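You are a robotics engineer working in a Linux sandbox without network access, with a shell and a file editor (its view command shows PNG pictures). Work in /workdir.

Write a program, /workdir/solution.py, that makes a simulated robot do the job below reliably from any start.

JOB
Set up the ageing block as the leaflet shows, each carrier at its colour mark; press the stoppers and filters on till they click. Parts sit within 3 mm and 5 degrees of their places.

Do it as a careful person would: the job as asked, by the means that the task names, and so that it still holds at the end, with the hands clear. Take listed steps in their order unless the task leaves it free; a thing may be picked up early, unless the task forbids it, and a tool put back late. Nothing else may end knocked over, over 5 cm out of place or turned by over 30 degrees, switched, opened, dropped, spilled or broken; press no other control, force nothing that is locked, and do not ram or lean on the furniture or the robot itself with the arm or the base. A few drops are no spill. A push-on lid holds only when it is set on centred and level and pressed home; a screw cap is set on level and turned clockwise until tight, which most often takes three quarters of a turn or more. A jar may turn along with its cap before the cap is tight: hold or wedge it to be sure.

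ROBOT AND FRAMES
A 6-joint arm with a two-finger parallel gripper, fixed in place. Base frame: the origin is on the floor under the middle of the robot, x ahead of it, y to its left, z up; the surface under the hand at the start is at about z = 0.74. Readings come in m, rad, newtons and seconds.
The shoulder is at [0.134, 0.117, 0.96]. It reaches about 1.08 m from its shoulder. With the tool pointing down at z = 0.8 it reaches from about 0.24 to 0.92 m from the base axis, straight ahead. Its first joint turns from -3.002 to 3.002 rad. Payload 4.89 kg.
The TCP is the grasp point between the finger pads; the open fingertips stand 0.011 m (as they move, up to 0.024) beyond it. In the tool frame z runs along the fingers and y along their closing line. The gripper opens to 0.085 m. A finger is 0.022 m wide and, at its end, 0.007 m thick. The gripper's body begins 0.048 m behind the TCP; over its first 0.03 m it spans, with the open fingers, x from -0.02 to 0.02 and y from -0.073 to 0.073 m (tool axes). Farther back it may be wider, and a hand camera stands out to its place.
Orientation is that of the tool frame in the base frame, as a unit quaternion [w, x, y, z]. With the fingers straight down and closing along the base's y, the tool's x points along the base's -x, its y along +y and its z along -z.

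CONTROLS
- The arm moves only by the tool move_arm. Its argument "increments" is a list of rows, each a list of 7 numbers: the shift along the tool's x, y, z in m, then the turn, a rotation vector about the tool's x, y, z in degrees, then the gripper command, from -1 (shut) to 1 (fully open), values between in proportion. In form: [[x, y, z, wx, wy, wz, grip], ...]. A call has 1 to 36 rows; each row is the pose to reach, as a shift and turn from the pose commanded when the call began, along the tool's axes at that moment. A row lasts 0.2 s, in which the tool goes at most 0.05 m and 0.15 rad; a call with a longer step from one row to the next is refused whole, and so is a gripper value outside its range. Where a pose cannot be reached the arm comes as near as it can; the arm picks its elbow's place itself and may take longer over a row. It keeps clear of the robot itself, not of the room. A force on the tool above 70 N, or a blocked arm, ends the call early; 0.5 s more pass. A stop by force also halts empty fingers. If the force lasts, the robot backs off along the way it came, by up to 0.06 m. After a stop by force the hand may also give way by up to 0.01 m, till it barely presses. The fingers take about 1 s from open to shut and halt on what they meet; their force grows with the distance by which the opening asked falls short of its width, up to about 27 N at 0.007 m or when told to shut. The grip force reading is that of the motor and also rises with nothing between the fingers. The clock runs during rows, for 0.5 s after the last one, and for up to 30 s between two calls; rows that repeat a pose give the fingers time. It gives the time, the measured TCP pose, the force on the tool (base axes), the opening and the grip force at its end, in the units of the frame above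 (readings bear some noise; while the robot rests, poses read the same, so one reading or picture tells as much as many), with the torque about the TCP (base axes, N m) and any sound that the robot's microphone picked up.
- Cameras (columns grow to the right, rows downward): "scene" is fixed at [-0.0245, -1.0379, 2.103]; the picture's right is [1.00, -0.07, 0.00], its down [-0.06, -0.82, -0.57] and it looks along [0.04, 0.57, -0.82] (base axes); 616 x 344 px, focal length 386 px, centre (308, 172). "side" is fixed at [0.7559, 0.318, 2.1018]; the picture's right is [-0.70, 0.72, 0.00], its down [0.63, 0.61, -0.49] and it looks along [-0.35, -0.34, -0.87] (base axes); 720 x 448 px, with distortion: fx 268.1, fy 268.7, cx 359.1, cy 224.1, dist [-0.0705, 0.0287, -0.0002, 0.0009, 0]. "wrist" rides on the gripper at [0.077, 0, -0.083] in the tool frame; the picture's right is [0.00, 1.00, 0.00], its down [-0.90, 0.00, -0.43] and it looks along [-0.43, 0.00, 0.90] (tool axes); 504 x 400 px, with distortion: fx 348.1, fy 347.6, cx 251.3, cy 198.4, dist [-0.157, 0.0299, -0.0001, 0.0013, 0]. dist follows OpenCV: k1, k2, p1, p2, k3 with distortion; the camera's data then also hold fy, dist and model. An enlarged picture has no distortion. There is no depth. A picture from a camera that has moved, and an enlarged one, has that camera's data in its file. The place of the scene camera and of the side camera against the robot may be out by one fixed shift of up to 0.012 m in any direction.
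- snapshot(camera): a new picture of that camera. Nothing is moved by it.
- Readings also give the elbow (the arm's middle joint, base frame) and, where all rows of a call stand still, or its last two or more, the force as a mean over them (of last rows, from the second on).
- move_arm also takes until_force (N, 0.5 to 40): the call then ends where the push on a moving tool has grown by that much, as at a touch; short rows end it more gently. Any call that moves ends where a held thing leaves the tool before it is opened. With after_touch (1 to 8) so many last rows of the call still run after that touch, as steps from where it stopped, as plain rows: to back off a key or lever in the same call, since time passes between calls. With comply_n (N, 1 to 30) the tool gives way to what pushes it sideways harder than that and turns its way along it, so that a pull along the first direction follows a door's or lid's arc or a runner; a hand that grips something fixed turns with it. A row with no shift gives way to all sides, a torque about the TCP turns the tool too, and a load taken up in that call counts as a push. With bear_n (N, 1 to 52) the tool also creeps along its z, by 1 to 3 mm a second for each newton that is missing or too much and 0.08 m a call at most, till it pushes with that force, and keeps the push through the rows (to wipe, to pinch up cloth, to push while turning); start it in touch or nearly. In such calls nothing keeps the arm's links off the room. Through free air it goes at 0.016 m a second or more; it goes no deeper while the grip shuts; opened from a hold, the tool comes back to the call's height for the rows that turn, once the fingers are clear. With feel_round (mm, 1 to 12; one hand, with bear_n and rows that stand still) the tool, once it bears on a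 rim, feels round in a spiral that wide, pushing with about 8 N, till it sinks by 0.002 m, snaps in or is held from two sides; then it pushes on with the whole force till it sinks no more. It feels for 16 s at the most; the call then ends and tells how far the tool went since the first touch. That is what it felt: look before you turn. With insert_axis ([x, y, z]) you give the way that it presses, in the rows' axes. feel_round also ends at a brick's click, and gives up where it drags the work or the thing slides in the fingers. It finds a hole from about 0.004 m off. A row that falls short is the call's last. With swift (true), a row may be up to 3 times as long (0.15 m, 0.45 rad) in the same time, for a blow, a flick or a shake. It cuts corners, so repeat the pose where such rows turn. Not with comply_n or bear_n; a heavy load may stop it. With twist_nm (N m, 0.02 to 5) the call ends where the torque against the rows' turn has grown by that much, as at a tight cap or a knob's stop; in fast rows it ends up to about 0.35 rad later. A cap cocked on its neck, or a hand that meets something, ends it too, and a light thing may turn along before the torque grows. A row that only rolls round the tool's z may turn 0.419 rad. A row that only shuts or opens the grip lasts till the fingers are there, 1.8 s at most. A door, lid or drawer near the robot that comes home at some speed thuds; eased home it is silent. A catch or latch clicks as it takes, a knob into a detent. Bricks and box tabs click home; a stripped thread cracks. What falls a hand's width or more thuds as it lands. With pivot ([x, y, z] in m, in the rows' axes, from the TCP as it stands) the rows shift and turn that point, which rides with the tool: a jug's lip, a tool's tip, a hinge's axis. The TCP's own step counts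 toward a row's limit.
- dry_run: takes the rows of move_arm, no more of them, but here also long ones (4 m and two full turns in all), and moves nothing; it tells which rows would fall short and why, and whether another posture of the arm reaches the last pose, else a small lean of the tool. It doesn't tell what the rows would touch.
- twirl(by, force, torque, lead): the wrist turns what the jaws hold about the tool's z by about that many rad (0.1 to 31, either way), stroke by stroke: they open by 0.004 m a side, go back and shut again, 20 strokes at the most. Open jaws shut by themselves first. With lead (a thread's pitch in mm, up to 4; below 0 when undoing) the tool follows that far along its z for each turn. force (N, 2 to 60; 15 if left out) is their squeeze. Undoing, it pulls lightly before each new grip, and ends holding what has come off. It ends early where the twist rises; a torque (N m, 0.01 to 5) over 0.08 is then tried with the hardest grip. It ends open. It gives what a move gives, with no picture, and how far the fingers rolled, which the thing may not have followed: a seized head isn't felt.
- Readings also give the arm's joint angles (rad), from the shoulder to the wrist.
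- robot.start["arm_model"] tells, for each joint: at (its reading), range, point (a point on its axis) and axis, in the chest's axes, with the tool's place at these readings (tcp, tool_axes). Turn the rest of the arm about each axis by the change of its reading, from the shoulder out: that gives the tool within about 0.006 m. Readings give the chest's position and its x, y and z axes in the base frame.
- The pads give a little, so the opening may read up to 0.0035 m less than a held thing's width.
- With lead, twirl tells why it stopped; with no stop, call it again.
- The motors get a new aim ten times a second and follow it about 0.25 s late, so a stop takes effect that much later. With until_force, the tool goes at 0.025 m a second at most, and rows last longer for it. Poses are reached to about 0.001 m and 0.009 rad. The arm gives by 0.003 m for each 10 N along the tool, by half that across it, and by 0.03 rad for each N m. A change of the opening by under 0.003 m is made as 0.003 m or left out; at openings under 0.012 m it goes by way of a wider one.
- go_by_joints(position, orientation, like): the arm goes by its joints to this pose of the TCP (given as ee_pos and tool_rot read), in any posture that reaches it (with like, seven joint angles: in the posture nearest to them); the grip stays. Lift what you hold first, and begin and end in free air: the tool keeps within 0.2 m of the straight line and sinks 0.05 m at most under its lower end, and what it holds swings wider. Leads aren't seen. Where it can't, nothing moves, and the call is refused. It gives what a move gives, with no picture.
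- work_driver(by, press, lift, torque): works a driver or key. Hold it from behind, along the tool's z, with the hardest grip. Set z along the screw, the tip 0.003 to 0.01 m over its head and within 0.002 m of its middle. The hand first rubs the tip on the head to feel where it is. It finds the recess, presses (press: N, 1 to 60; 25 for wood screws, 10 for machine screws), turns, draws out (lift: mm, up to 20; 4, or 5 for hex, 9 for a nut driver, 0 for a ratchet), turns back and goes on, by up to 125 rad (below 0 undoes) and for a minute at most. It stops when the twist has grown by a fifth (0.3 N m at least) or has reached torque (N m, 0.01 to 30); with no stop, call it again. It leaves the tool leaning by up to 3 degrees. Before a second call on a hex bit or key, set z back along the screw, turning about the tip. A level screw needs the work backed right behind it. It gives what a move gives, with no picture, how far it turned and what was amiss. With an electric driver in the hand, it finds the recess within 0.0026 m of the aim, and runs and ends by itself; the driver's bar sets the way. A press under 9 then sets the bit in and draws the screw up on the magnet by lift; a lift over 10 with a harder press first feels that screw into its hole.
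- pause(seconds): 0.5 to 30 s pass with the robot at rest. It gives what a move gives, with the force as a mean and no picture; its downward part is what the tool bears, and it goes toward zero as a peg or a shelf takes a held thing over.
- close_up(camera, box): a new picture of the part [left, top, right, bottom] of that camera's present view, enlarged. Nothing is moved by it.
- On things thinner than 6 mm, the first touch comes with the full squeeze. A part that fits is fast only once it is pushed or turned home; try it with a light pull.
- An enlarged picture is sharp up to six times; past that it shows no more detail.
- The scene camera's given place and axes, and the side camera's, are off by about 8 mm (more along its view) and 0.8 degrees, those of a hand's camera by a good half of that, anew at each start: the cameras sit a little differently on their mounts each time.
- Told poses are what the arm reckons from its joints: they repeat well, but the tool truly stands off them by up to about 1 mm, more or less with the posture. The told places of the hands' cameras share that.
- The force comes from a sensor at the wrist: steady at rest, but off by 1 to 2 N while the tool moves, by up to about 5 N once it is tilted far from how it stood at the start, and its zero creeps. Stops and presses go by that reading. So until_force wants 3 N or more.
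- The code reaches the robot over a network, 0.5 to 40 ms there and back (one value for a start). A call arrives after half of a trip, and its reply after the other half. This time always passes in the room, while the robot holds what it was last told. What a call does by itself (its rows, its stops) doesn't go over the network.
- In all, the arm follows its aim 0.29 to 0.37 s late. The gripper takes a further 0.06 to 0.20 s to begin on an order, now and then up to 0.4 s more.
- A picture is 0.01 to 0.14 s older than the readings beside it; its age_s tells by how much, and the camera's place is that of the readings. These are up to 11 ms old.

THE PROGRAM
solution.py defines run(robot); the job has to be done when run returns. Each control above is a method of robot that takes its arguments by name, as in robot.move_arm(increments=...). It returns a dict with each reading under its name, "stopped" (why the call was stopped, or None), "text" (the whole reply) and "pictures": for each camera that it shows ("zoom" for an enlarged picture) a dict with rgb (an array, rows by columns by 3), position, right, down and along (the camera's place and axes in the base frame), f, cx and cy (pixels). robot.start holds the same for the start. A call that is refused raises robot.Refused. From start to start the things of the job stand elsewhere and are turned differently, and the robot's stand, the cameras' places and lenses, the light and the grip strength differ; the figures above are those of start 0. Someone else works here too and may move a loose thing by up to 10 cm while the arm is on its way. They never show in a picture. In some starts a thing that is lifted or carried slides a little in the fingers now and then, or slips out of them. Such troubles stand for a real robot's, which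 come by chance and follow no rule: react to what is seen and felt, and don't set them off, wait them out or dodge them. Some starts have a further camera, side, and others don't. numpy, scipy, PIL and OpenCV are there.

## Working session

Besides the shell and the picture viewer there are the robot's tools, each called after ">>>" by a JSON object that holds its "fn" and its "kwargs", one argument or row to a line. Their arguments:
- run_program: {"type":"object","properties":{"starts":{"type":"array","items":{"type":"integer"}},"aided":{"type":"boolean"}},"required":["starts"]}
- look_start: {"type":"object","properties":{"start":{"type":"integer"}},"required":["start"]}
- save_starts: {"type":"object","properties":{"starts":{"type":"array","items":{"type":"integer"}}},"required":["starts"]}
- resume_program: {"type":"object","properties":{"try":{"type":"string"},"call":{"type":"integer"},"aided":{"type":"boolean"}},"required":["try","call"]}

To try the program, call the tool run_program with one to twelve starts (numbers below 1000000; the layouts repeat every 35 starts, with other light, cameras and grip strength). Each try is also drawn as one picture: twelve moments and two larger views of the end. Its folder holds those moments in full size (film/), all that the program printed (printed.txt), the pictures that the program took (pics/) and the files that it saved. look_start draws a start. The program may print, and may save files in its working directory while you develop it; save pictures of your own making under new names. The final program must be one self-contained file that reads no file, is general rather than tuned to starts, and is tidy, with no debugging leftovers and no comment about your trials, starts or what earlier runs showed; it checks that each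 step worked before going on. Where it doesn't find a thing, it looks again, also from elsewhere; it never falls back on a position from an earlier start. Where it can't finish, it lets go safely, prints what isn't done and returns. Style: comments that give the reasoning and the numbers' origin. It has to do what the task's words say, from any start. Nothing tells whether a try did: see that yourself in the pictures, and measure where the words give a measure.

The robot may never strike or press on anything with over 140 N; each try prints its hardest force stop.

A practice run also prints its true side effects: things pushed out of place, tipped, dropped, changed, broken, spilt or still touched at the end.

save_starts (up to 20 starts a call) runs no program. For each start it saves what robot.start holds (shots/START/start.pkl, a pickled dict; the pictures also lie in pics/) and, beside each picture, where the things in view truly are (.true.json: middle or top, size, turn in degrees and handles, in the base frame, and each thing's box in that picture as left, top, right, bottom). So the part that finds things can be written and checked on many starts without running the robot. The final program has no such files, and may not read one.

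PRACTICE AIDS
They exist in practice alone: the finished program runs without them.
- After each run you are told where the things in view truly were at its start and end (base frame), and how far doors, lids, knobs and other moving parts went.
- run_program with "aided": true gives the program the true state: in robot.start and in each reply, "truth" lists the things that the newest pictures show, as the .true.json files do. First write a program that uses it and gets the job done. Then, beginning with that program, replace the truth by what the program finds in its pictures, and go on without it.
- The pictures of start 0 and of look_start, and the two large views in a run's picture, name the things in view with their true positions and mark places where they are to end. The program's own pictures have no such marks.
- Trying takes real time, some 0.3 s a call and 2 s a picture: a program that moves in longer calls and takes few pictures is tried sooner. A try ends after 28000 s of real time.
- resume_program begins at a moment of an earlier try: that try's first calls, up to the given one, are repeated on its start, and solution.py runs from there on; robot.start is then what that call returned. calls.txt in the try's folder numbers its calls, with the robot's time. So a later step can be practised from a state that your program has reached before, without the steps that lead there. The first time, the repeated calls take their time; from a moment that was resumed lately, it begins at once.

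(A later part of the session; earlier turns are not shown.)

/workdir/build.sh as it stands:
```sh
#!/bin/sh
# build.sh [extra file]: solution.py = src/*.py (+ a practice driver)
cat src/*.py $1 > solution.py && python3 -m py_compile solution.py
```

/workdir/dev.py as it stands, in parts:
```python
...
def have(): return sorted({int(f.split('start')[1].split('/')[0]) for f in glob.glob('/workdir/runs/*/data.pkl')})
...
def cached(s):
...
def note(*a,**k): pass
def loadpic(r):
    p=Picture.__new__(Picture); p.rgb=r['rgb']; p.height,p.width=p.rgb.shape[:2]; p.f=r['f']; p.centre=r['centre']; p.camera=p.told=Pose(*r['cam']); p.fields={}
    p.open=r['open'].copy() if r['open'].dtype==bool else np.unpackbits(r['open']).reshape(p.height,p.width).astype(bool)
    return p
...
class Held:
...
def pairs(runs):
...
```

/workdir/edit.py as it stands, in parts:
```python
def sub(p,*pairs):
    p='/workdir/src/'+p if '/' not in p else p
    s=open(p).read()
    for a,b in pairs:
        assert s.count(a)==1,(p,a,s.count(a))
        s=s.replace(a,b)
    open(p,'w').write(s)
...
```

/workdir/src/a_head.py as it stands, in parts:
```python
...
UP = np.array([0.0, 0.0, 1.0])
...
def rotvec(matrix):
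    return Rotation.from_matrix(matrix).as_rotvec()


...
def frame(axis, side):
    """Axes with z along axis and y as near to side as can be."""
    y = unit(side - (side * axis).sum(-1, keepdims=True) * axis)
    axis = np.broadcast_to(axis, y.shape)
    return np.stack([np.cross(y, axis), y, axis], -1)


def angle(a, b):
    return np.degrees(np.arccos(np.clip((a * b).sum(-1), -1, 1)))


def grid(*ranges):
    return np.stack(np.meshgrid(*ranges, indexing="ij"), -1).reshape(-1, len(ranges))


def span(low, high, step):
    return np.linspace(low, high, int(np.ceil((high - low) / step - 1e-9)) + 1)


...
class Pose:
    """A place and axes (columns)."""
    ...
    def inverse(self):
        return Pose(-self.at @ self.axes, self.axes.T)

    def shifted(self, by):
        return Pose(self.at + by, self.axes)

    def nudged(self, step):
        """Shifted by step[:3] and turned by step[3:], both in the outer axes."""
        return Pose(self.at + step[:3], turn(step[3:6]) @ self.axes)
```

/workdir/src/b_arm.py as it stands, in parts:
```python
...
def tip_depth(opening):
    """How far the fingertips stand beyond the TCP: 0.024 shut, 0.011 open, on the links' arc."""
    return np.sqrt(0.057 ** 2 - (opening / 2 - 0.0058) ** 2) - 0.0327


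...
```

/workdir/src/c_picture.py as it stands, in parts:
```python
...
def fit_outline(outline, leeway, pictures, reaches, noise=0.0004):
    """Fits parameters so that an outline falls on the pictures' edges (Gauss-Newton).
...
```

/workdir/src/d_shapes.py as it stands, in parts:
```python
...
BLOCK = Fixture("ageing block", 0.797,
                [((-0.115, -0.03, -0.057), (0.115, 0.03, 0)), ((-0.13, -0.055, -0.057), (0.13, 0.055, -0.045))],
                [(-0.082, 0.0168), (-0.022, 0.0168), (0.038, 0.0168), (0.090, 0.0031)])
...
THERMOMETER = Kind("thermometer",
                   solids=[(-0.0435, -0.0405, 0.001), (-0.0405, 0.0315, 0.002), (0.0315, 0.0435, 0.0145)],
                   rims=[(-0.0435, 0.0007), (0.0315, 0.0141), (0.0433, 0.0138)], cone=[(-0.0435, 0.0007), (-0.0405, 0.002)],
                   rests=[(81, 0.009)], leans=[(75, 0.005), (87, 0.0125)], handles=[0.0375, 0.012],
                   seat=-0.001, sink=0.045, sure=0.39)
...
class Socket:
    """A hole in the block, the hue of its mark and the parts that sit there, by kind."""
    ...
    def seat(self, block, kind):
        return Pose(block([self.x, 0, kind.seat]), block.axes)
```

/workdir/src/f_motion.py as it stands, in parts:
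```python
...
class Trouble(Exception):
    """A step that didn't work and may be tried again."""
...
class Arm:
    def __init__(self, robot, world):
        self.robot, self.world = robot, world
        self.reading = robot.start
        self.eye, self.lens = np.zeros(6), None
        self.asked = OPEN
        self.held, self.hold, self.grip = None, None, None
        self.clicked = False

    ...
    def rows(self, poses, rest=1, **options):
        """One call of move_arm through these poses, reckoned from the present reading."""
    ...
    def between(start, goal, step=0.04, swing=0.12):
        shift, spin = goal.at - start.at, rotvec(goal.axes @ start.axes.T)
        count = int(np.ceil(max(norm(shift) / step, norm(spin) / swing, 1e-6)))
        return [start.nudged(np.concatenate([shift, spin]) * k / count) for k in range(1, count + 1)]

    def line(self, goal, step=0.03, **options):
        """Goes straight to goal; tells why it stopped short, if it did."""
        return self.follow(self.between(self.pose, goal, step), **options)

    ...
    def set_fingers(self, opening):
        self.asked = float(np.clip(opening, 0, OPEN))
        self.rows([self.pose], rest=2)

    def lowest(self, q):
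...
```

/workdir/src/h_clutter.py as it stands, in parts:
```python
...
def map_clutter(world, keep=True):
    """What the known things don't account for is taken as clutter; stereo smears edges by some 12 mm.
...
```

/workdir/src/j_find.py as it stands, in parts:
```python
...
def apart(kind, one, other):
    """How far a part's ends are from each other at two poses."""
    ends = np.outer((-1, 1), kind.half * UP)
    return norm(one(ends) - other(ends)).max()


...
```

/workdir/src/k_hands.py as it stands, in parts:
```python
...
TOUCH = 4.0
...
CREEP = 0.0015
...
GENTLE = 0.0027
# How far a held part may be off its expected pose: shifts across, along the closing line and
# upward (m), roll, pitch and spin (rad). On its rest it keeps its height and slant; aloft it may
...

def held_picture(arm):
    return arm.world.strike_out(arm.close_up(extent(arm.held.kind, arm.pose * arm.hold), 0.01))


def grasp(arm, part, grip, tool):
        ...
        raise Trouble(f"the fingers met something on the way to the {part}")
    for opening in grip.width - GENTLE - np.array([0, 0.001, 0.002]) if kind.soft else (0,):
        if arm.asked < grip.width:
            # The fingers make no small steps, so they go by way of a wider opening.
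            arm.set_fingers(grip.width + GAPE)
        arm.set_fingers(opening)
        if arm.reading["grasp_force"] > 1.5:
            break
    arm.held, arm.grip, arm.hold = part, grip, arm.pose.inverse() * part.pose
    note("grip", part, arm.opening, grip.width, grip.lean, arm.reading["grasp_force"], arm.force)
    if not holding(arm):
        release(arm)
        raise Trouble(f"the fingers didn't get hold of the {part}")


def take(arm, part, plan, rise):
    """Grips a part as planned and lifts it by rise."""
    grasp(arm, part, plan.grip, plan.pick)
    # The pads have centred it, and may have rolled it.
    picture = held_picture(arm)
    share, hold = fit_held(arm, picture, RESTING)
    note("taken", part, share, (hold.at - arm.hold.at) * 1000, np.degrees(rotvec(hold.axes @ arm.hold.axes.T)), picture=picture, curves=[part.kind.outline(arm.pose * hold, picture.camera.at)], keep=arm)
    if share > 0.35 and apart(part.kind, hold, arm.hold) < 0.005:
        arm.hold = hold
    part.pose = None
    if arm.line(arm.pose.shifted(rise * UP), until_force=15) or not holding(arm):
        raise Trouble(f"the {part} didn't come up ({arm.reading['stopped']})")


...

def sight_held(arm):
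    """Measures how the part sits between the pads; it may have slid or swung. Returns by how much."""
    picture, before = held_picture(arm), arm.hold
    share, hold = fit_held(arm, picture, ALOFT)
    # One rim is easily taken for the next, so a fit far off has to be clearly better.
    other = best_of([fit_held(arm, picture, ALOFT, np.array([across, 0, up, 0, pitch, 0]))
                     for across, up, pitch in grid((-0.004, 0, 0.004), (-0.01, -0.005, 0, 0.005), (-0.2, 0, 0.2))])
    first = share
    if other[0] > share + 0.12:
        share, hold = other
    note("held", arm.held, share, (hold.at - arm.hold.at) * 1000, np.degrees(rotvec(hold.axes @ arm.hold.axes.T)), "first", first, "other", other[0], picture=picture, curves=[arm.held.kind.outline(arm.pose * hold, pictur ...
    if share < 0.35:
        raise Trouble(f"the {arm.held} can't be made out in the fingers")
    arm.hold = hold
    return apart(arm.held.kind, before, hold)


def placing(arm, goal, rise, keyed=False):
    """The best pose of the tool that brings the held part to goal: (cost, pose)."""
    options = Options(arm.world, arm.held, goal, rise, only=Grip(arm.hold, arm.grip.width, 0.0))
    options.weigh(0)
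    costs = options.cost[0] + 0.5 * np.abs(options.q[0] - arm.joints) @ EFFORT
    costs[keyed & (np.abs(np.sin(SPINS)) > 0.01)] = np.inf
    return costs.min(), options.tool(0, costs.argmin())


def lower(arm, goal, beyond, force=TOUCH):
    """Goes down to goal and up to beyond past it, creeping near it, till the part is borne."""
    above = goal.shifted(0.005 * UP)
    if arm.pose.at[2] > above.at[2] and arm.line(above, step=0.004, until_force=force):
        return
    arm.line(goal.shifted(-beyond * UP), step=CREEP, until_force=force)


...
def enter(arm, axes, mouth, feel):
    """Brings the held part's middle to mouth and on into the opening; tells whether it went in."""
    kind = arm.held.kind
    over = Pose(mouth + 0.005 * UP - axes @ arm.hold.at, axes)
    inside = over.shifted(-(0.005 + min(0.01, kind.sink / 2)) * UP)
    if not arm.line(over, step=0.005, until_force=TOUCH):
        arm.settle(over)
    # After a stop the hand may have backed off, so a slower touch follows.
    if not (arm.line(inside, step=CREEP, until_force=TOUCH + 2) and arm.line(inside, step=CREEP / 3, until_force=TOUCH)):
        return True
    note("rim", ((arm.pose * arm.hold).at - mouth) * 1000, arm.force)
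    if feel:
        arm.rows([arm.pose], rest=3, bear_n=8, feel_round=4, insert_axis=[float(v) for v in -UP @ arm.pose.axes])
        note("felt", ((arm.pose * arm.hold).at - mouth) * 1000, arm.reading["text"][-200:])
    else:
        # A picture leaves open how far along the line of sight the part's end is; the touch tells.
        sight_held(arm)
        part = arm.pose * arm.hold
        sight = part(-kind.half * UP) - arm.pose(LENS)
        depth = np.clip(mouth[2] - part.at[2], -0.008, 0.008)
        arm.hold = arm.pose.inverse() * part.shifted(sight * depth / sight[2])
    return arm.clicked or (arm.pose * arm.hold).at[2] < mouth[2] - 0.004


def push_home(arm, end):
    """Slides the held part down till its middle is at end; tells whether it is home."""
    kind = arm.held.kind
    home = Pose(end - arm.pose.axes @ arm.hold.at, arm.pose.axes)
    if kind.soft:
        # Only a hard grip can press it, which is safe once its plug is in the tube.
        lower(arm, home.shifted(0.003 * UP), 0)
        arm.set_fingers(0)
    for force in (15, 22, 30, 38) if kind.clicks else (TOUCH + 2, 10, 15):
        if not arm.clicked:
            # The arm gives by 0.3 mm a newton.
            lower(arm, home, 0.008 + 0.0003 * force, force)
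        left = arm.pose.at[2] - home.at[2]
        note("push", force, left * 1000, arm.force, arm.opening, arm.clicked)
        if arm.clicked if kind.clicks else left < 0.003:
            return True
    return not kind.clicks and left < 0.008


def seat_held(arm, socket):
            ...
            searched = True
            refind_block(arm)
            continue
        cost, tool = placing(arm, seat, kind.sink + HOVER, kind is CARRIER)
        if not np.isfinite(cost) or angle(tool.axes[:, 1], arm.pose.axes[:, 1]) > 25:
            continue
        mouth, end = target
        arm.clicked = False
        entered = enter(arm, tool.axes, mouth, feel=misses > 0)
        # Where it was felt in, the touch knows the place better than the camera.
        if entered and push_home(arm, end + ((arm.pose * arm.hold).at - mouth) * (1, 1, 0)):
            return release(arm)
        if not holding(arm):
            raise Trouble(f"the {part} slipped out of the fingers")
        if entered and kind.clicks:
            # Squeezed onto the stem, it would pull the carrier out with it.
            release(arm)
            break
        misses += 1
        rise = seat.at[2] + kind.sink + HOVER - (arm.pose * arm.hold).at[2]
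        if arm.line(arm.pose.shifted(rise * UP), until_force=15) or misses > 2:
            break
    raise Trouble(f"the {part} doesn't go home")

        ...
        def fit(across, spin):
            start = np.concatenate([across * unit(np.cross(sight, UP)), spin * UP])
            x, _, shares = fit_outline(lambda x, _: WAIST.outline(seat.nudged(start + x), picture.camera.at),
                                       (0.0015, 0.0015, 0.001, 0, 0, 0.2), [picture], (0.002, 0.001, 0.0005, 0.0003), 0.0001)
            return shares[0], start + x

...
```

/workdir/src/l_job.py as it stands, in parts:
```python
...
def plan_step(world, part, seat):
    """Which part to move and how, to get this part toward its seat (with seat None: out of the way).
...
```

```bash
cd /workdir && cat edit.py && cat drv/log.py && cat summ.py && ls runs | tail -20 && ls *.py
```

```text
def sub(p,*pairs):
    p='/workdir/src/'+p if '/' not in p else p
    s=open(p).read()
    for a,b in pairs:
        assert s.count(a)==1,(p,a,s.count(a))
        s=s.replace(a,b)
    open(p,'w').write(s)
def between(p,a,b,new):
    p='/workdir/src/'+p if '/' not in p else p
    s=open(p).read(); i=s.index(a); j=s.index(b,i) if b else len(s)
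    open(p,'w').write(s[:i]+new+s[j:])


import os, time, sys
_LOG = open("log.txt", "w"); _N = [0]; _R = [None]; _T0 = time.time()
np.set_printoptions(precision=3, suppress=True, linewidth=200)
import pickle
def note(*a, picture=None, curves=(), keep=None, truth=None):
    tag = ""
    if keep is not None:
        pickle.dump(dict(rgb=picture.rgb, f=picture.f, centre=picture.centre, cam=(picture.camera.at, picture.camera.axes), open=np.packbits(picture.open),
                         tool=(keep.pose.at, keep.pose.axes), hold=(keep.hold.at, keep.hold.axes), opening=keep.opening, width=keep.grip.width, kind=keep.held.kind.name), open(f"n{_N[0] + 1:03d}.pkl", "wb"))
    if truth is not None and "truth" in _R[0].robot.start:
        T = [t for t in _R[0].robot.snapshot(camera="wrist")["truth"] if t["name"] == "specimen carrier" and norm(np.array(t["centre"]) - truth.at) < 0.02]
        a += ("TRUE", [round((t["yaw"] - np.degrees(np.arctan2(truth.axes[1, 0], truth.axes[0, 0])) + 90) % 180 - 90, 1) for t in T])
    if picture is not None:
        _N[0] += 1; tag = f"[n{_N[0]:03d}]"
        im = picture.rgb[:, :, ::-1].copy(); im[~picture.open] = im[~picture.open] * 0.7
        for p, _, seen in curves:
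            for u in picture.project(p[seen]):
                if np.abs(u).max() < 3000: cv2.circle(im, (int(u[0] * 8), int(u[1] * 8)), 8, (0, 0, 255), -1, cv2.LINE_AA, 3)
        cv2.putText(im, f"{tag} {a[0]}", (3, 16), 0, .55, (0, 255, 255)); cv2.imwrite(f"n{_N[0]:03d}.jpg", im)
    print(f"{_R[0].reading['time']:.0f}", *[f"{v:.4g}" if isinstance(v, (float, np.floating)) else v for v in a], tag, file=_LOG, flush=True)
_init = Arm.__init__
def _arm(s, *a): _init(s, *a); _R[0] = s
Arm.__init__ = _arm
_rows = Arm.rows
def _logged(s, poses, rest=1, **o):
    r = _rows(s, poses, rest, **o)
    if s.reading.get("heard") or (r and "until_force" not in o): note("!!", s.reading.get("heard"), r, s.pose.at, s.opening)
    return r
Arm.rows = _logged
_ti = Trouble.__init__
def _trouble(s, m): _ti(s, m); note("TROUBLE", m)
Trouble.__init__ = _trouble
_run = run
def run(robot):
    _run(robot); note("end", time.time() - _T0)
import sys,re,glob,numpy as np
# summ.py run [start]: anomalies in the logs
def nums(s): return [float(x) for x in re.findall(r'-?\d+\.?\d*(?:e-?\d+)?',re.sub(r'\[n\d+\]|np.float\d+','',s))]
for d in sorted(glob.glob(f'runs/{int(sys.argv[1]):03d}_start{sys.argv[2] if len(sys.argv)>2 else "*"}'),key=lambda d:int(d.split('start')[1])):
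    print('==',d); tw=[]
    for l in open(d+'/log.txt'):
        w=l.split(); 
        if len(w)<2 or not w[0].isdigit(): continue
        k=w[1]; n=nums(l)[1:]; show=False
        if k in('TROUBLE','rim','felt','blocked','gone','block','doubtful','set','aside'): show=True
        if k=='!!' and 'snap' not in l: show=True
        if k=='held': show=n[0]<.5 or np.linalg.norm(n[1:4])>1.5 or np.linalg.norm(n[4:7])>3
        if k=='taken': show=n[0]<.45 or np.linalg.norm(n[1:4])>2.5
        if k=='hover': show=n[0]<.4 or n[1]>.002
        if k=='target': show=n[0]<.5 or np.linalg.norm(n[1:4])>2
        if k=='sits': show=np.mean(n[:2])<.5 or np.linalg.norm(n[2:5])>2.2 or n[5]>2.5
        if k=='inspect': show=n[0]<{'thermometer':.42,'tube':.75,'carrier':.7,'stopper':.78,'filter':.93}[w[2]]
        if k=='plan': show=n[0]>5
        if k=='push': show=n[0]>22 or (n[0]>6 and n[0]<15)
        if k=='twist': tw.append(f"{n[0]:.1f}"+(f"/{n[-1]:.0f}" if 'TRUE' in l and '[]' not in l else '')); show=n[1]<.42
        if k=='end': print('  twists',' '.join(tw),'real',round(n[0]))
        if show: print(' ',re.sub(r'\s+',' ',l.replace('np.float64','').replace('; the commanded pose is now the measured one',''))[:150])
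017_start7
017_start8
017_start9
018_start2
019_start6
020_start2
021_start6
022_start10
022_start11
022_start12
022_start14
022_start18
022_start19
023_start14
023_start18
023_start21
023_start25
023_start30
023_start31
024_start14
dev.py
e.py
edit.py
fitx.py
kin.py
kin0.py
lib0.py
lst.py
lst2.py
mont.py
show.py
solution.py
summ.py
t.py
t2.py
```

```bash
cd /workdir && cat src/j_find.py
```

```text
# ---------------------------------------------------------------- making out a part

# How much colour counts beside the edges in a match.
COLOUR_WEIGHT = 0.6


def sight_masks(world, part, pose, pictures):
    """For each picture, which points of a part's outline no other thing hides.

    A part that is still sought is itself among the clutter, which then doesn't count."""
    return {picture: world.in_sight(part.kind.outline(pose, picture.camera.at)[0], picture.camera.at, (part,),
                                    clutter=part.pose is not None) for picture in pictures}


def fit_part(world, part, pose, pictures, reaches=(0.003, 0.002, 0.001, 0.0006),
             leeway=(0.004, 0.004, 0.003, 0.1, 0.1, 0.1)):
    """The part's pose that fits the pictures best, and each picture's share of edges found."""
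    clear = sight_masks(world, part, pose, pictures)

    def outline(x, picture):
        points, tangents, seen = part.kind.outline(pose.nudged(x), picture.camera.at)
        return points, tangents, seen & clear[picture]

    x, _, shares = fit_outline(outline, leeway, pictures, reaches)
    return pose.nudged(x), shares


def tint(kind, colour):
    """From 0 to 1: how much a log colour, less that of the bench, looks like this kind of part."""
    def ramp(value, low, high):
        return np.clip((value - low) / (high - low), 0, 1)

    red, green, blue = np.moveaxis(colour, -1, 0)
    if kind is TUBE:
        # The glass is faintly teal.
        return (ramp(green - 0.6 * red - 0.4 * blue, 0.01, 0.06)
                * ramp(green - blue, -0.06, -0.01) * ramp(blue - red, -0.15, -0.05))
    if kind is FILTER:
        # Yellow.
        return ramp(np.minimum(red, green + 0.1) - blue, 0.1, 0.5)
    if kind is STOPPER:
        # Cream: light, and only a little yellow.
        return ramp(red + 2 * np.clip(red - blue, -0.1, 0.12), 0.1, 0.5) * ramp(red - blue, 0.5, 0.3)
    # A carrier has any strong colour, the steel thermometer none.
    return ramp(np.ptp(colour, axis=-1), 0.15, 0.5) * (kind is CARRIER)


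def standing_out(world, kind, pose, picture, shifts=np.zeros((1, 3))):
    """For each shift of the pose, how much more of the kind's colour shows inside it than beside it."""
    if kind not in picture.fields:
        picture.fields[kind] = tint(kind, np.log(picture.smooth() + 8) - world.bench_colour) * picture.open
    inner, outer = (picture.fields[kind][picture.index(picture.project(points + shifts[:, None]))].mean(1)
                    for points in kind.surround(pose, picture.camera.at))
    return inner - outer


def hue(world, pictures, points, skip=()):
    """The direction in which the colour at these points departs from grey."""
    colours = np.vstack([picture.colours(points[world.in_sight(points, picture.camera.at, skip, clutter=False)])
                         for picture in pictures])
    colours = np.log(colours + 8) - world.bench_colour
    colours -= colours.mean(1, keepdims=True)
    return unit((colours * norm(colours)[:, None]).sum(0))


def match(world, part, pose, pictures):
    """From 0 to about 1.2: how well the pictures' edges and colours follow the part at this pose."""
    total, count, whole = 0.0, 0, 1
    for picture, clear in sight_masks(world, part, pose, pictures).items():
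        points, tangents, seen = part.kind.outline(pose, picture.camera.at)
        whole = max(whole, seen.sum())
        seen = seen & clear & picture.shows(points)
        spread = round(max(0.0004 * picture.scale(pose.at), 0.7), 1)
        total, count = total + agreement(picture, points[seen], tangents[seen], spread).sum(), count + seen.sum()
    colour = np.mean([standing_out(world, part.kind, pose, picture) for picture in pictures])
    # A few points in sight prove nothing.
    return total / max(count, 0.6 * whole) + COLOUR_WEIGHT * colour


def stances(kind, place, floor, lying):
    """Poses in which a part may stand (or lie) with its axis over the place, each with shifts to try."""
    square = grid(span(-0.018, 0.018, 0.002), span(-0.018, 0.018, 0.002), (0.0,))
    for tilt, height in kind.rests + kind.leans:
        at = place + (floor + height) * UP
        if tilt % 180 == 0 and not lying:
            for yaw in np.radians(np.arange(0, 180, 15)) if kind is CARRIER else (0.0,):
                yield Pose(at, tilted(tilt, yaw)), square
        elif tilt % 180 and lying:
            # A thermometer is spotted by its dial, a tube or a carrier anywhere along its length.
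            mark, along = (kind.handles[0], 0.012) if kind is THERMOMETER else (0, max(0.8 * kind.half, 0.012))
            shifts = grid(span(-along, along, 0.003) - mark, span(-0.01, 0.01, 0.0025))
            for yaw in np.radians(np.arange(0, 360, 6 if kind.half > 0.02 else 15)):
                yield Pose(at, tilted(tilt, yaw)), shifts @ np.array([level(yaw), level(yaw + np.pi / 2)])


def rough_match(world, kind, pose, shifts, pictures):
    """The best of these shifts of the pose, by widened edges: (score, pose)."""
    total = np.zeros(len(shifts))
    for picture in pictures:
        points, tangents, seen = kind.outline(pose, picture.camera.at)
        points, tangents = points[seen][::2], tangents[seen][::2]
        _, normals = trace(picture, points, tangents)
        field = picture.edges(round(max(0.0012 * picture.scale(pose.at), 1.2)))
        along = ((normals[:, 0] - 1j * normals[:, 1]) ** 2).astype(np.complex64)
        total += (field[picture.index(picture.project(points + shifts[:, None]))] @ along).real / len(points)
        total += COLOUR_WEIGHT * standing_out(world, kind, pose, picture, shifts)
    return total.max() / len(pictures), pose.shifted(shifts[total.argmax()])


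def search_place(world, part, place, pictures):
    """The pose that suits a part best at this place: (match, pose)."""
    kind, found = part.kind, [(0.0, None)]
    for lying, floor in itertools.product((False, True), world.floors(place)):
        middle = place + (floor + (0.014 if lying else kind.half)) * UP
        ends = middle + np.outer((-1, 0, 1), 0 * UP if lying else kind.half * UP)
        merits = [(picture.shows(ends) & world.in_sight(ends + 0.01 * UP, picture.camera.at, (part,), False)).sum()
                  - norm(picture.camera.at - middle) for picture in pictures]
        views = [pictures[k] for k in np.argsort(merits)[::-1][:4] if merits[k] > 0]
        if not views:
            continue
        rough = [rough_match(world, kind, pose, shifts, views[:3]) for pose, shifts in stances(kind, place, floor, lying)]
        tried = []
        for _, pose in sorted(rough, key=lambda pair: -pair[0]):
            if len(tried) < 3 and all(angle(pose.axis, other) > 25 for other in tried):
                tried.append(pose.axis)
                pose, _ = fit_part(world, part, pose, views, (0.003, 0.002, 0.001))
                if not world.taken(part, pose):
                    found.append((match(world, part, pose, views), pose))
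    return best_of(found)


def polish(world, part, pose, pictures):
    """Fits from several starts close by, since one rim is easily taken for the next: (match, pose)."""
    best = -1.0, pose
    steps = [Pose(0.004 * way @ pose.axes, np.eye(3)) for way in (0 * UP, pose.axis, -pose.axis, UP, -UP)]
    if part.kind is TUBE:
        # Only its band tells a tube's ends apart.
        steps.insert(1, Pose(np.zeros(3), turn([np.pi, 0, 0])))
    for step in steps:
        fitted, _ = fit_part(world, part, best[1] * step, pictures)
        best = best_of([best, (match(world, part, fitted, pictures), fitted)])
    return best


def place_of(kind, pose):
    """The place on the bench by which a part is sought: its middle, or a thermometer's dial."""
    return pose(kind.handles[0] * UP * (kind is THERMOMETER)) * (1, 1, 0)


def extent(kind, pose):
    """Points round a part, to frame it in a picture."""
    return pose(np.vstack([kind.rims[0][::3], kind.half * UP, -kind.half * UP]))


def apart(kind, one, other):
    """How far a part's ends are from each other at two poses."""
    ends = np.outer((-1, 1), kind.half * UP)
    return norm(one(ends) - other(ends)).max()


def close_views(arm, part, pose, avoid=()):
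    """Two enlarged pictures of a part at pose, from free directions that lie well apart.

    The directions in avoid (a list, which grows) have been tried already."""
    points = extent(part.kind, pose)[::4]
    views = arm.viewpoints(pose.at, (0.22, 0.27, 0.33, 0.40))
    if not views:
        raise Trouble(f"the camera can't get a view of the {part}")
    costs = []
    for tool, sight in views:
        line = pose.at + span(0.1, 0.9, 0.05)[:, None] * (tool(LENS) - pose.at)
        hidden = (1 - arm.world.in_sight(points, tool(LENS), (part,)).mean()
                  + 4 * (arm.world.clutter_gaps(line) < 0.01).mean())
        # Seen along its axis a part shows little of its tilt.
        end_on = max(abs(sight @ pose.axis) - 0.85, 0)
        stale = sum(max(1 - angle(sight, other) / 25, 0) for other in avoid)
        costs.append(4 * hidden + 8 * end_on + stale + 4 * norm(tool(LENS) - pose.at) + abs(angle(sight, -UP) - 35) / 50)
    pictures, sights = [], []
    for _ in range(2):
        alike = [sum(max(1 - angle(sight, other) / 45, 0) for other in sights) for _, sight in views]
        efforts = [arm.effort(tool) for tool, _ in views]
        tool, sight = views[np.argmin(np.array(costs) + 4 * np.array(alike) + 0.3 * np.array(efforts))]
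        arm.travel(tool)
        pictures.append(arm.world.strike_out(arm.close_up(extent(part.kind, pose), 0.015)))
        sights.append(sight)
    return pictures, sights


def inspect(arm, part):
    """Looks closely at where a part is thought to be. Its pose is then measured, or None."""
    world, kind, tried = arm.world, part.kind, []
    for _ in range(3):
        pose = part.pose
        pictures, sights = close_views(arm, part, pose, tried)
        tried += sights
        other = search_place(world, part, place_of(kind, pose), pictures)[1]
        score, part.pose = best_of([polish(world, part, start, pictures) for start in (pose, other) if start])
        note("inspect", part, score, part.pose.at, angle(part.pose.axis, UP), apart(kind, pose, part.pose))
        if score < 0.7 * kind.sure or world.taken(part, part.pose):
            break
        # A doubtful match, or a part that was partly out of the picture, gets another look.
        if score > kind.sure and apart(kind, pose, part.pose) < 0.015:
            if kind is CARRIER:
                part.hue = hue(world, pictures, part.pose(kind.inner), (part,))
            return True
    part.pose = None
    return False


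# ---------------------------------------------------------------- finding the parts

def round_places(kind, chart, pictures, most):
    """Places where the pictures' edges form the rims on top of a standing stopper or filter."""
    rims = joined([circle((0, 0, 0), radius, 32) for _, radius in kind.circles[-2:]])
    found = [hit for floor in (BENCH, BENCH + BOARD)
             for hit in chart.scan(chart.edges(pictures, floor + 2 * kind.half), *rims, (0.0,), most)]
    return [at for _, at, _ in sorted(found, key=lambda hit: -hit[0])[:most]]


def raised_places(world, chart, most):
    """Small things that stand up to 0.035 m high in the stereo points and are not known yet."""
    cloud = world.cloud[world.gaps(world.cloud, within=0.01) > 0.005]
    cells = np.round(chart.cells(cloud)).astype(int)
    inside = ((cells >= 0) & (cells < chart.shape)).all(1)
    low = cloud[:, 2] < world.floor(cloud) + 0.035
    maps = np.zeros((2, *chart.shape), np.float32)
    maps[(low[inside].astype(int), *cells[inside].T)] = 1
    size = 0.012 / chart.cell
    spots = cv2.GaussianBlur(maps[1], (0, 0), 0.6 * size) - cv2.GaussianBlur(maps[1] + 2 * maps[0], (0, 0), 2 * size)
    return chart.points(0, chart.peaks(spots, most))


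def tinted_places(world, kind, chart, pictures, most):
    """Spots of the kind's colour."""
    colour, shown = chart.colours(pictures, BENCH + (0.045 if kind is CARRIER else 0.02))
    likeness = tint(kind, colour - world.bench_colour) * shown
    size = min(kind.radius, 0.014) / chart.cell
    spots = cv2.GaussianBlur(likeness, (0, 0), 0.6 * size) - cv2.GaussianBlur(likeness, (0, 0), 2 * size)
    return chart.points(0, chart.peaks(spots - 0.03, most))


def likely_places(world, kind, pictures, most):
    """Sets of places worth a search for this kind of part, the likeliest first."""
    chart = bench_chart(world)
    if kind is CARRIER and CARRIER_BOARD in world.fixtures:
        yield [world.fixtures[CARRIER_BOARD]((x, 0, 0)) * (1, 1, 0) for x in CARRIER_BOARD.holes[:3, 0]]
    if kind in (STOPPER, FILTER):
        yield round_places(kind, chart, pictures, most // 2)
    if kind is not THERMOMETER:
        yield tinted_places(world, kind, chart, pictures, most)
    yield raised_places(world, chart, most)


def seek(arm, kind, pictures, most):
    """Searches the survey's pictures for the lost parts of a kind, and checks each find from close by."""
    world, doubtful, tried = arm.world, [], []
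    lost = [part for part in world.parts if part.kind is kind and part.pose is None and part is not arm.held]

    def check(pose):
        if lost and not world.taken(lost[0], pose) and all(apart(kind, pose, other) > 0.02 for other in tried):
            tried.append(pose)
            lost[0].pose = pose
            map_clutter(world, keep=False)
            try:
                if inspect(arm, lost[0]):
                    lost.pop(0)
            except Trouble:
                lost[0].pose = None
            map_clutter(world)

    for places in likely_places(world, kind, pictures, most) if lost else ():
        for place in places:
            score, pose = search_place(world, lost[0], place, pictures)
            # From afar a standing carrier scores lower, but its rack's holes come first.
            if score > kind.sure * (0.6 if kind is CARRIER else 1.1):
                note("candidate", kind.name, score, pose.at)
                check(pose)
            elif score > 0.5 * kind.sure:
                doubtful.append((score, pose))
            if not lost:
                return
    for score, pose in sorted(doubtful, key=lambda pair: -pair[0])[:most]:
        if lost: note("doubtful", kind.name, score, pose.at)
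        check(pose)


def look_round(arm, thorough=0):
    """Surveys the bench anew and finds what is lost; each step of thorough looks from elsewhere and at more."""
    world = arm.world
    # Shut fingers would hide the middle of each picture.
    arm.set_fingers(OPEN)
    rows = survey(arm, bearing(world.fixtures[BLOCK].at), (0, 16, -16)[thorough % 3])
    pictures = rows[0] + rows[1]
    block, _ = scan_fixture(BLOCK, bench_chart(world), pictures, np.radians(np.arange(0, 360, 3)))
    block, shares = fit_fixture(BLOCK, block, pictures)
    # The close views of the calibration are better, unless the block has been moved since.
    if shares.max() > 0.5 and norm(block(BLOCK.points) - world.fixtures[BLOCK](BLOCK.points)).max() > 0.003:
        world.move_block(block)
    world.bench_colour = bench_colour(world, pictures)
    find_boards(world, pictures)
    world.cloud = stereo_cloud(rows)
    for picture in pictures:
        world.strike_out(picture)
    for part in world.loose():
        views = [picture for picture in pictures if picture.shows(extent(part.kind, part.pose)).mean() > 0.8]
        if views and match(world, part, part.pose, views) < 0.45 * part.kind.sure:
            note("gone", part, match(world, part, part.pose, views))
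            part.pose = None
    map_clutter(world)
    # The plainest kinds come first; each find makes the search for the rest easier.
    for kind in (CARRIER, FILTER, STOPPER, TUBE, THERMOMETER):
        seek(arm, kind, pictures, 10 + 8 * thorough)
    return pictures
```

```bash
cd /workdir && cp -r src src_ctx6_backup && cat > e.py <<'EOF'
from edit import *
between('k_hands.py','# How far a held part may be off its expected pose','def held_picture','''# How far a held part may be off its expected pose: shifts across, along the closing line and upward
# (m), roll, pitch and spin (rad), then its apparent size and its squash (shares; blur changes them by
# 1 or 2 %). On its rest it keeps its height and slant; aloft it may sink between the pads and swing.
RESTING = (0.0015, 0.002, 0.0002, 0.02, 0.003, 0.3, 0.02, 0.03)
ALOFT = (0.001, 0.0003, 0.003, 0.003, 0.05, 0.1, 0.02, 0.0)
# Against the size that it showed on its rest, a thick part's size tells a slide along the line of sight.
SLID = (0.004, 0.0003, 0.004, 0.003, 0.05, 0.1, 0.004, 0.01)


def holding(arm):
    """Whether the fingers still press on something as wide as the part; the pads give by up to 0.0035 m."""
    return (arm.held is not None and arm.reading["grasp_force"] > 0.6 and arm.opening > 0.0003
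            and -0.005 - 0.005 * arm.held.kind.soft < arm.opening - arm.grip.width < 0.003)


def fit_held(arm, picture, leeway, across=0.0, up=0.0, pitch=0.0):
    """Fits the held part to the picture, starting this far off its expected pose.

    Returns the share of edges found, its pose in the tool frame, and its apparent size and squash."""
    kind, tool, hold = arm.held.kind, arm.pose, arm.hold
    closing, start = np.array([0, 1.0, 0]), np.array([across, 0, up, 0, pitch, 0, *arm.looks])
    shifts = frame(UP @ tool.axes, closing)
    turns = np.column_stack([np.cross(closing, hold.axis), closing, hold.axis])
    handle = hold.inverse()((tip_depth(arm.opening) - 0.008) * UP)[2] * UP
    squash = min(arm.opening / arm.grip.width, 1) if kind.soft else 1

    def moved(x):
        pivot = Pose(hold(handle), hold.axes).nudged(np.concatenate([shifts @ x[:3], turns @ x[3:6]]))
        return Pose(pivot(-handle), pivot.axes)

    def outline(x, _):
        x = start + x
        pose = moved(x)
        points, tangents, seen = kind.outline(pose, tool.inverse()(picture.camera.at))
        points = pose.at + (points - pose.at) * (1 + x[6]) * (1, squash + x[7], 1)
        return tool(points), tangents @ tool.axes.T, seen

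    x, _, shares = fit_outline(outline, (*leeway[:7], leeway[7] * kind.soft), [picture],
                               (0.0025, 0.0015, 0.001, 0.0005, 0.0005))
    return shares[0], moved(start + x), (start + x)[6:]


''')
sub('k_hands.py',
('''    arm.held, arm.grip, arm.hold = part, grip, arm.pose.inverse() * part.pose
''','''    arm.held, arm.grip, arm.hold, arm.looks = part, grip, arm.pose.inverse() * part.pose, (0.0, 0.0)
'''),
('''    share, hold = fit_held(arm, picture, RESTING)
''','''    share, hold, looks = fit_held(arm, picture, RESTING)
'''),
('''np.degrees(rotvec(hold.axes @ arm.hold.axes.T)), picture=picture, curves=[part.kind''','''np.degrees(rotvec(hold.axes @ arm.hold.axes.T)), looks, picture=picture, curves=[part.kind'''),
('''        arm.hold = hold
    part.pose = None
''','''        arm.hold, arm.looks = hold, looks
    part.pose = None
'''))
between('k_hands.py','def sight_held','def placing','''def sight_held(arm):
    """Measures how the part sits between the pads; it may have slid or swung. Returns by how much."""
    kind, picture, before = arm.held.kind, held_picture(arm), arm.hold
    thick = kind.radius > 0.015
    share, hold, _ = fit_held(arm, picture, ALOFT)
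    others = [fit_held(arm, picture, SLID if thick else ALOFT, *start)[:2]
              for start in grid((-0.003, 0, 0.003), (-0.009, -0.006, -0.003, 0, 0.003), span(-0.45, 0.45, 0.15))]
    other_share, other = max(others, key=lambda fit: fit[0] - 5 * apart(kind, before, fit[1]))
    first = share
    # One rim is easily taken for the next, so a fit far off has to be clearly better.
    if other_share > share + 0.12 or (thick and other_share > share and apart(kind, hold, other) > 0.002):
        share, hold = other_share, other
    note("held", arm.held, share, (hold.at - arm.hold.at) * 1000, np.degrees(rotvec(hold.axes @ arm.hold.axes.T)), "first", first, "other", other_share, picture=picture, curves=[arm.held.kind.outline(arm.pose * hold, picture.camera.at)], keep=arm)
    if share < 0.35:
        raise Trouble(f"the {arm.held} can't be made out in the fingers")
    arm.hold = hold
    return apart(kind, before, hold)


''')
sub('f_motion.py',
('''        self.held, self.hold, self.grip = None, None, None
''','''        # The part in the fingers, its pose in the tool frame, the grip, and its apparent size and squash.
        self.held, self.hold, self.grip, self.looks = None, None, None, None
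'''),
('''        self.rows([self.pose], rest=2)
''','''        # A stop may come before the fingers are there.
        if self.rows([self.pose], rest=2):
            self.rows([self.pose], rest=2)
'''))
sub('k_hands.py',
('''    if not (arm.line(inside, step=CREEP, until_force=TOUCH + 2) and arm.line(inside, step=CREEP / 3, until_force=TOUCH)):
        return True
''','''    if not (arm.line(inside, step=CREEP, until_force=TOUCH + 2) and arm.line(inside, step=CREEP / 3, until_force=TOUCH)):
        # In a gentle grip a part that has missed tips or slides unfelt.
        return not kind.soft or sight_held(arm) < 0.0045
'''),
('''        entered = enter(arm, tool.axes, mouth, feel=misses > 0)
''','''        entered = enter(arm, tool.axes, mouth, feel=misses > 0 and not kind.soft)
'''))
sub('d_shapes.py',('handles=[0.0375, 0.012]','handles=[0.0375]'))
EOF
python3 e.py && cat > t.py <<'EOF'
from dev import *
import sys
k=int(sys.argv[1])
L=list(pairs([22,23]))
for i,(d,t,h) in enumerate(L):
    if i%2!=k: continue
    a=Held(t); a.looks=(0,0); p=loadpic(t)
    s,hold,looks=fit_held(a,p,RESTING)
    if not (s>.35 and apart(a.held.kind,hold,a.hold)<.005): hold,looks=a.hold,(0,0)
    b=Held(h); b.hold=hold; b.looks=looks; ph=loadpic(h)
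    globals()['held_picture']=lambda arm: ph
    import dev; dev.held_picture=lambda arm: ph
    t0=time.time()
    try: m=sight_held(b)
    except Trouble: m=-1
    if m>.0012 or m<0: print(d,h['n'],a.held,round(s,2),np.round(looks,3),round(m*1000,1),((b.pose*b.hold).at-(b.pose*hold).at)*1000,round(angle(b.hold.axis,hold.axis),1),round(time.time()-t0,1))
print(len(L))
EOF
export OMP_NUM_THREADS=1 OPENBLAS_NUM_THREADS=1; time (python3 t.py 0 > o0 & python3 t.py 1 > o1; wait); cat o0 o1
```

```text
022_start10 25 carrier 0.72 [-0.002  0.   ] 2.2 [ 0.4969 -0.773   1.783 ] 0.3 1.5
022_start12 5 thermometer 0.86 [0.005 0.   ] 2.4 [ 0.1085 -0.3619  2.3183] 0.1 1.3
022_start18 5 thermometer 0.69 [0.034 0.   ] 2.2 [-0.8459 -0.2112  0.4774] 1.7 1.2
022_start19 5 thermometer 0.77 [0.016 0.   ] 1.6 [1.0189 0.1202 0.9246] 0.5 1.3
023_start14 22 tube 0.56 [-0.001  0.   ] 3.3 [ 1.996  -0.9513 -1.0488] 1.0 1.1
023_start14 57 stopper 0.84 [0.01  0.024] 3.4 [ 2.4789 -1.8575 -0.594 ] 1.2 1.2
023_start18 53 stopper 0.77 [0.005 0.025] 1.7 [ 0.0721 -0.6007  1.0033] 3.4 1.3
023_start25 7 thermometer 0.86 [0.003 0.   ] 1.8 [ 0.7169 -0.2219  0.8466] 1.2 1.2
023_start30 22 tube 0.54 [0.009 0.   ] 7.0 [ 5.477  -0.9949 -0.3801] 1.4 1.2
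023_start31 7 thermometer 0.57 [-0.007  0.   ] 1.6 [-0.6685  0.198  -1.2749] 0.4 1.3
023_start31 27 carrier 0.68 [0.001 0.   ] 2.3 [-0.6159 -0.7819 -1.6564] 0.5 1.6
023_start31 39 carrier 0.74 [-0.001  0.   ] 2.0 [ 0.1892 -0.7299  1.6698] 0.2 1.5
149
022_start10 31 carrier 0.71 [0.006 0.   ] 2.7 [ 0.861  -0.6589  2.1562] 0.4 1.5
022_start10 58 stopper 0.85 [0.013 0.015] 2.0 [0.2539 0.1427 1.9848] 0.6 1.3
022_start11 5 thermometer 0.77 [0.007 0.   ] 1.6 [-0.8594  0.2071 -0.7128] 0.8 1.3
022_start11 37 carrier 0.7 [0.003 0.   ] 1.2 [-0.6439 -0.3198 -0.396 ] 0.4 1.5
022_start14 3 thermometer 0.67 [0. 0.] 4.3 [-0.1375  1.7292  1.8511] 2.9 1.3
022_start14 13 tube 0.73 [0. 0.] 2.0 [-1.4177  0.2395  0.2566] 0.6 1.2
022_start14 62 stopper 0.82 [0.002 0.018] 2.3 [-0.8873  1.6804  0.9722] 0.7 1.3
022_start18 41 carrier 0.69 [0.001 0.   ] 1.7 [ 0.7684  0.0312 -0.2186] 0.7 1.5
022_start19 13 tube 0.72 [0.003 0.   ] 7.3 [ 3.0285 -1.1105 -4.6423] 2.4 1.2
022_start19 36 carrier 0.87 [0.004 0.   ] 1.3 [-0.2102  0.6646 -0.4233] 0.4 1.4
023_start14 3 thermometer 0.68 [-0.001  0.   ] 3.1 [-0.3864  1.2524  1.2625] 2.1 1.2
023_start21 3 thermometer 0.74 [0.012 0.   ] 1.6 [ 0.2755  0.2355 -1.371 ] 0.7 1.2
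023_start30 71 filter 0.87 [-0.  0.] 1.3 [-0.0787 -0.135  -1.2489] 0.3 1.2
023_start31 33 carrier 0.69 [0.003 0.   ] 2.4 [-0.927 -0.44  -1.898] 0.4 1.5
149
real	1m38.993s
user	3m14.291s
sys	0m1.150s
```

```bash
cd /workdir && cat > e.py <<'EOF'
from edit import *
sub('k_hands.py',
('''        # Only a hard grip can press it, which is safe once its plug is in the tube.
        lower(arm, home.shifted(0.003 * UP), 0)
        arm.set_fingers(0)
''','''        # Only a hard grip can press it, which is safe once its plug (0.014 m long) is at the tube.
        for force in (TOUCH, 2 * TOUCH):
            lower(arm, home.shifted(0.003 * UP), 0, force)
            if arm.pose.at[2] < home.at[2] + 0.016:
                break
        else:
            return False
        arm.set_fingers(0)
'''),
('''        if entered and kind.clicks:
''','''        if entered and kind.clicks and not arm.asked:
'''))
EOF
python3 e.py && cat > t.py <<'EOF'
from dev import *
import sys
k=int(sys.argv[1])
for s in have()[k::2]:
    w,cloud=cached(s); w.cloud=cloud; map_clutter(w)
    hole=Socket('h',BLOCK.holes[3,0]); seat=hole.seat(w.fixtures[BLOCK],THERMOMETER)
    part=[p for p in w.parts if p.kind is THERMOMETER][0]
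    t0=time.time()
    try:
        m,plan=plan_step(w,part,seat)
        print(s,m,round(angle(part.pose.axis,UP)),round(plan.cost,1),plan.seating,plan.grip.lean,round(plan.grip.width,3),round(angle(plan.pick.axis,-UP)),round(time.time()-t0,1),flush=True)
    except Trouble as e: print(s,e)
EOF
export OMP_NUM_THREADS=1 OPENBLAS_NUM_THREADS=1; time (python3 t.py 0 > o0 & python3 t.py 1 > o1; wait); cat o0 o1 | sort -n
```

```text
0 thermometer 76 2.5 True -22.5 0.029 53 0.4
1 thermometer 81 6.4 False -82.5 0.029 2 2.0
2 thermometer 80 4.2 True -52.5 0.029 28 0.3
3 thermometer 82 2.9 True -30.0 0.029 52 0.2
4 thermometer 79 2.8 True -30.0 0.029 49 0.2
5 thermometer 80 6.5 False -82.5 0.029 8 1.6
6 thermometer 81 3.0 True -37.5 0.029 44 0.2
7 thermometer 86 3.5 True -37.5 0.029 49 0.1
8 thermometer 80 4.7 True -60.0 0.029 22 0.1
9 carrier 81 0.0 False 0.0 0.008 0 9.9
10 thermometer 81 4.6 True -30.0 0.029 52 0.3
11 thermometer 80 7.9 False -75.0 0.029 23 1.6
12 thermometer 80 7.9 False None 0.012 39 1.7
13 thermometer 75 4.9 True -60.0 0.029 16 1.2
14 thermometer 81 4.4 True -45.0 0.029 37 0.3
15 thermometer 81 6.6 False -82.5 0.029 1 1.9
16 thermometer 81 4.8 True -60.0 0.029 22 0.1
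17 thermometer 80 3.7 True -45.0 0.029 36 0.2
18 thermometer 81 3.6 True -30.0 0.029 51 0.2
19 carrier 80 0.1 False -7.5 0.008 7 8.7
20 thermometer 76 4.2 True -60.0 0.029 16 0.5
21 thermometer 81 3.0 True -30.0 0.029 51 0.1
22 thermometer 82 7.2 False -97.5 0.029 22 1.4
23 thermometer 81 6.4 False -82.5 0.029 2 2.5
24 thermometer 79 7.2 False -90.0 0.029 18 1.2
25 carrier 81 0.0 False 0.0 0.008 1 9.4
26 thermometer 74 2.9 True -30.0 0.029 45 0.4
27 thermometer 82 6.4 False -82.5 0.029 1 1.9
28 thermometer 80 3.4 True -30.0 0.029 51 0.2
29 thermometer 87 3.3 True -37.5 0.029 49 0.2
30 thermometer 75 6.2 False -82.5 0.029 7 2.6
31 thermometer 80 8.9 False None 0.012 53 1.4
32 thermometer 81 5.6 True -52.5 0.029 31 2.1
33 thermometer 80 3.2 True -37.5 0.029 43 0.2
34 thermometer 87 6.6 False -82.5 0.029 9 2.1
real	1m2.036s
user	1m28.590s
sys	0m4.133s
```

```bash
cd /workdir && ./build.sh drv/log.py
```

```text
(no output)
```

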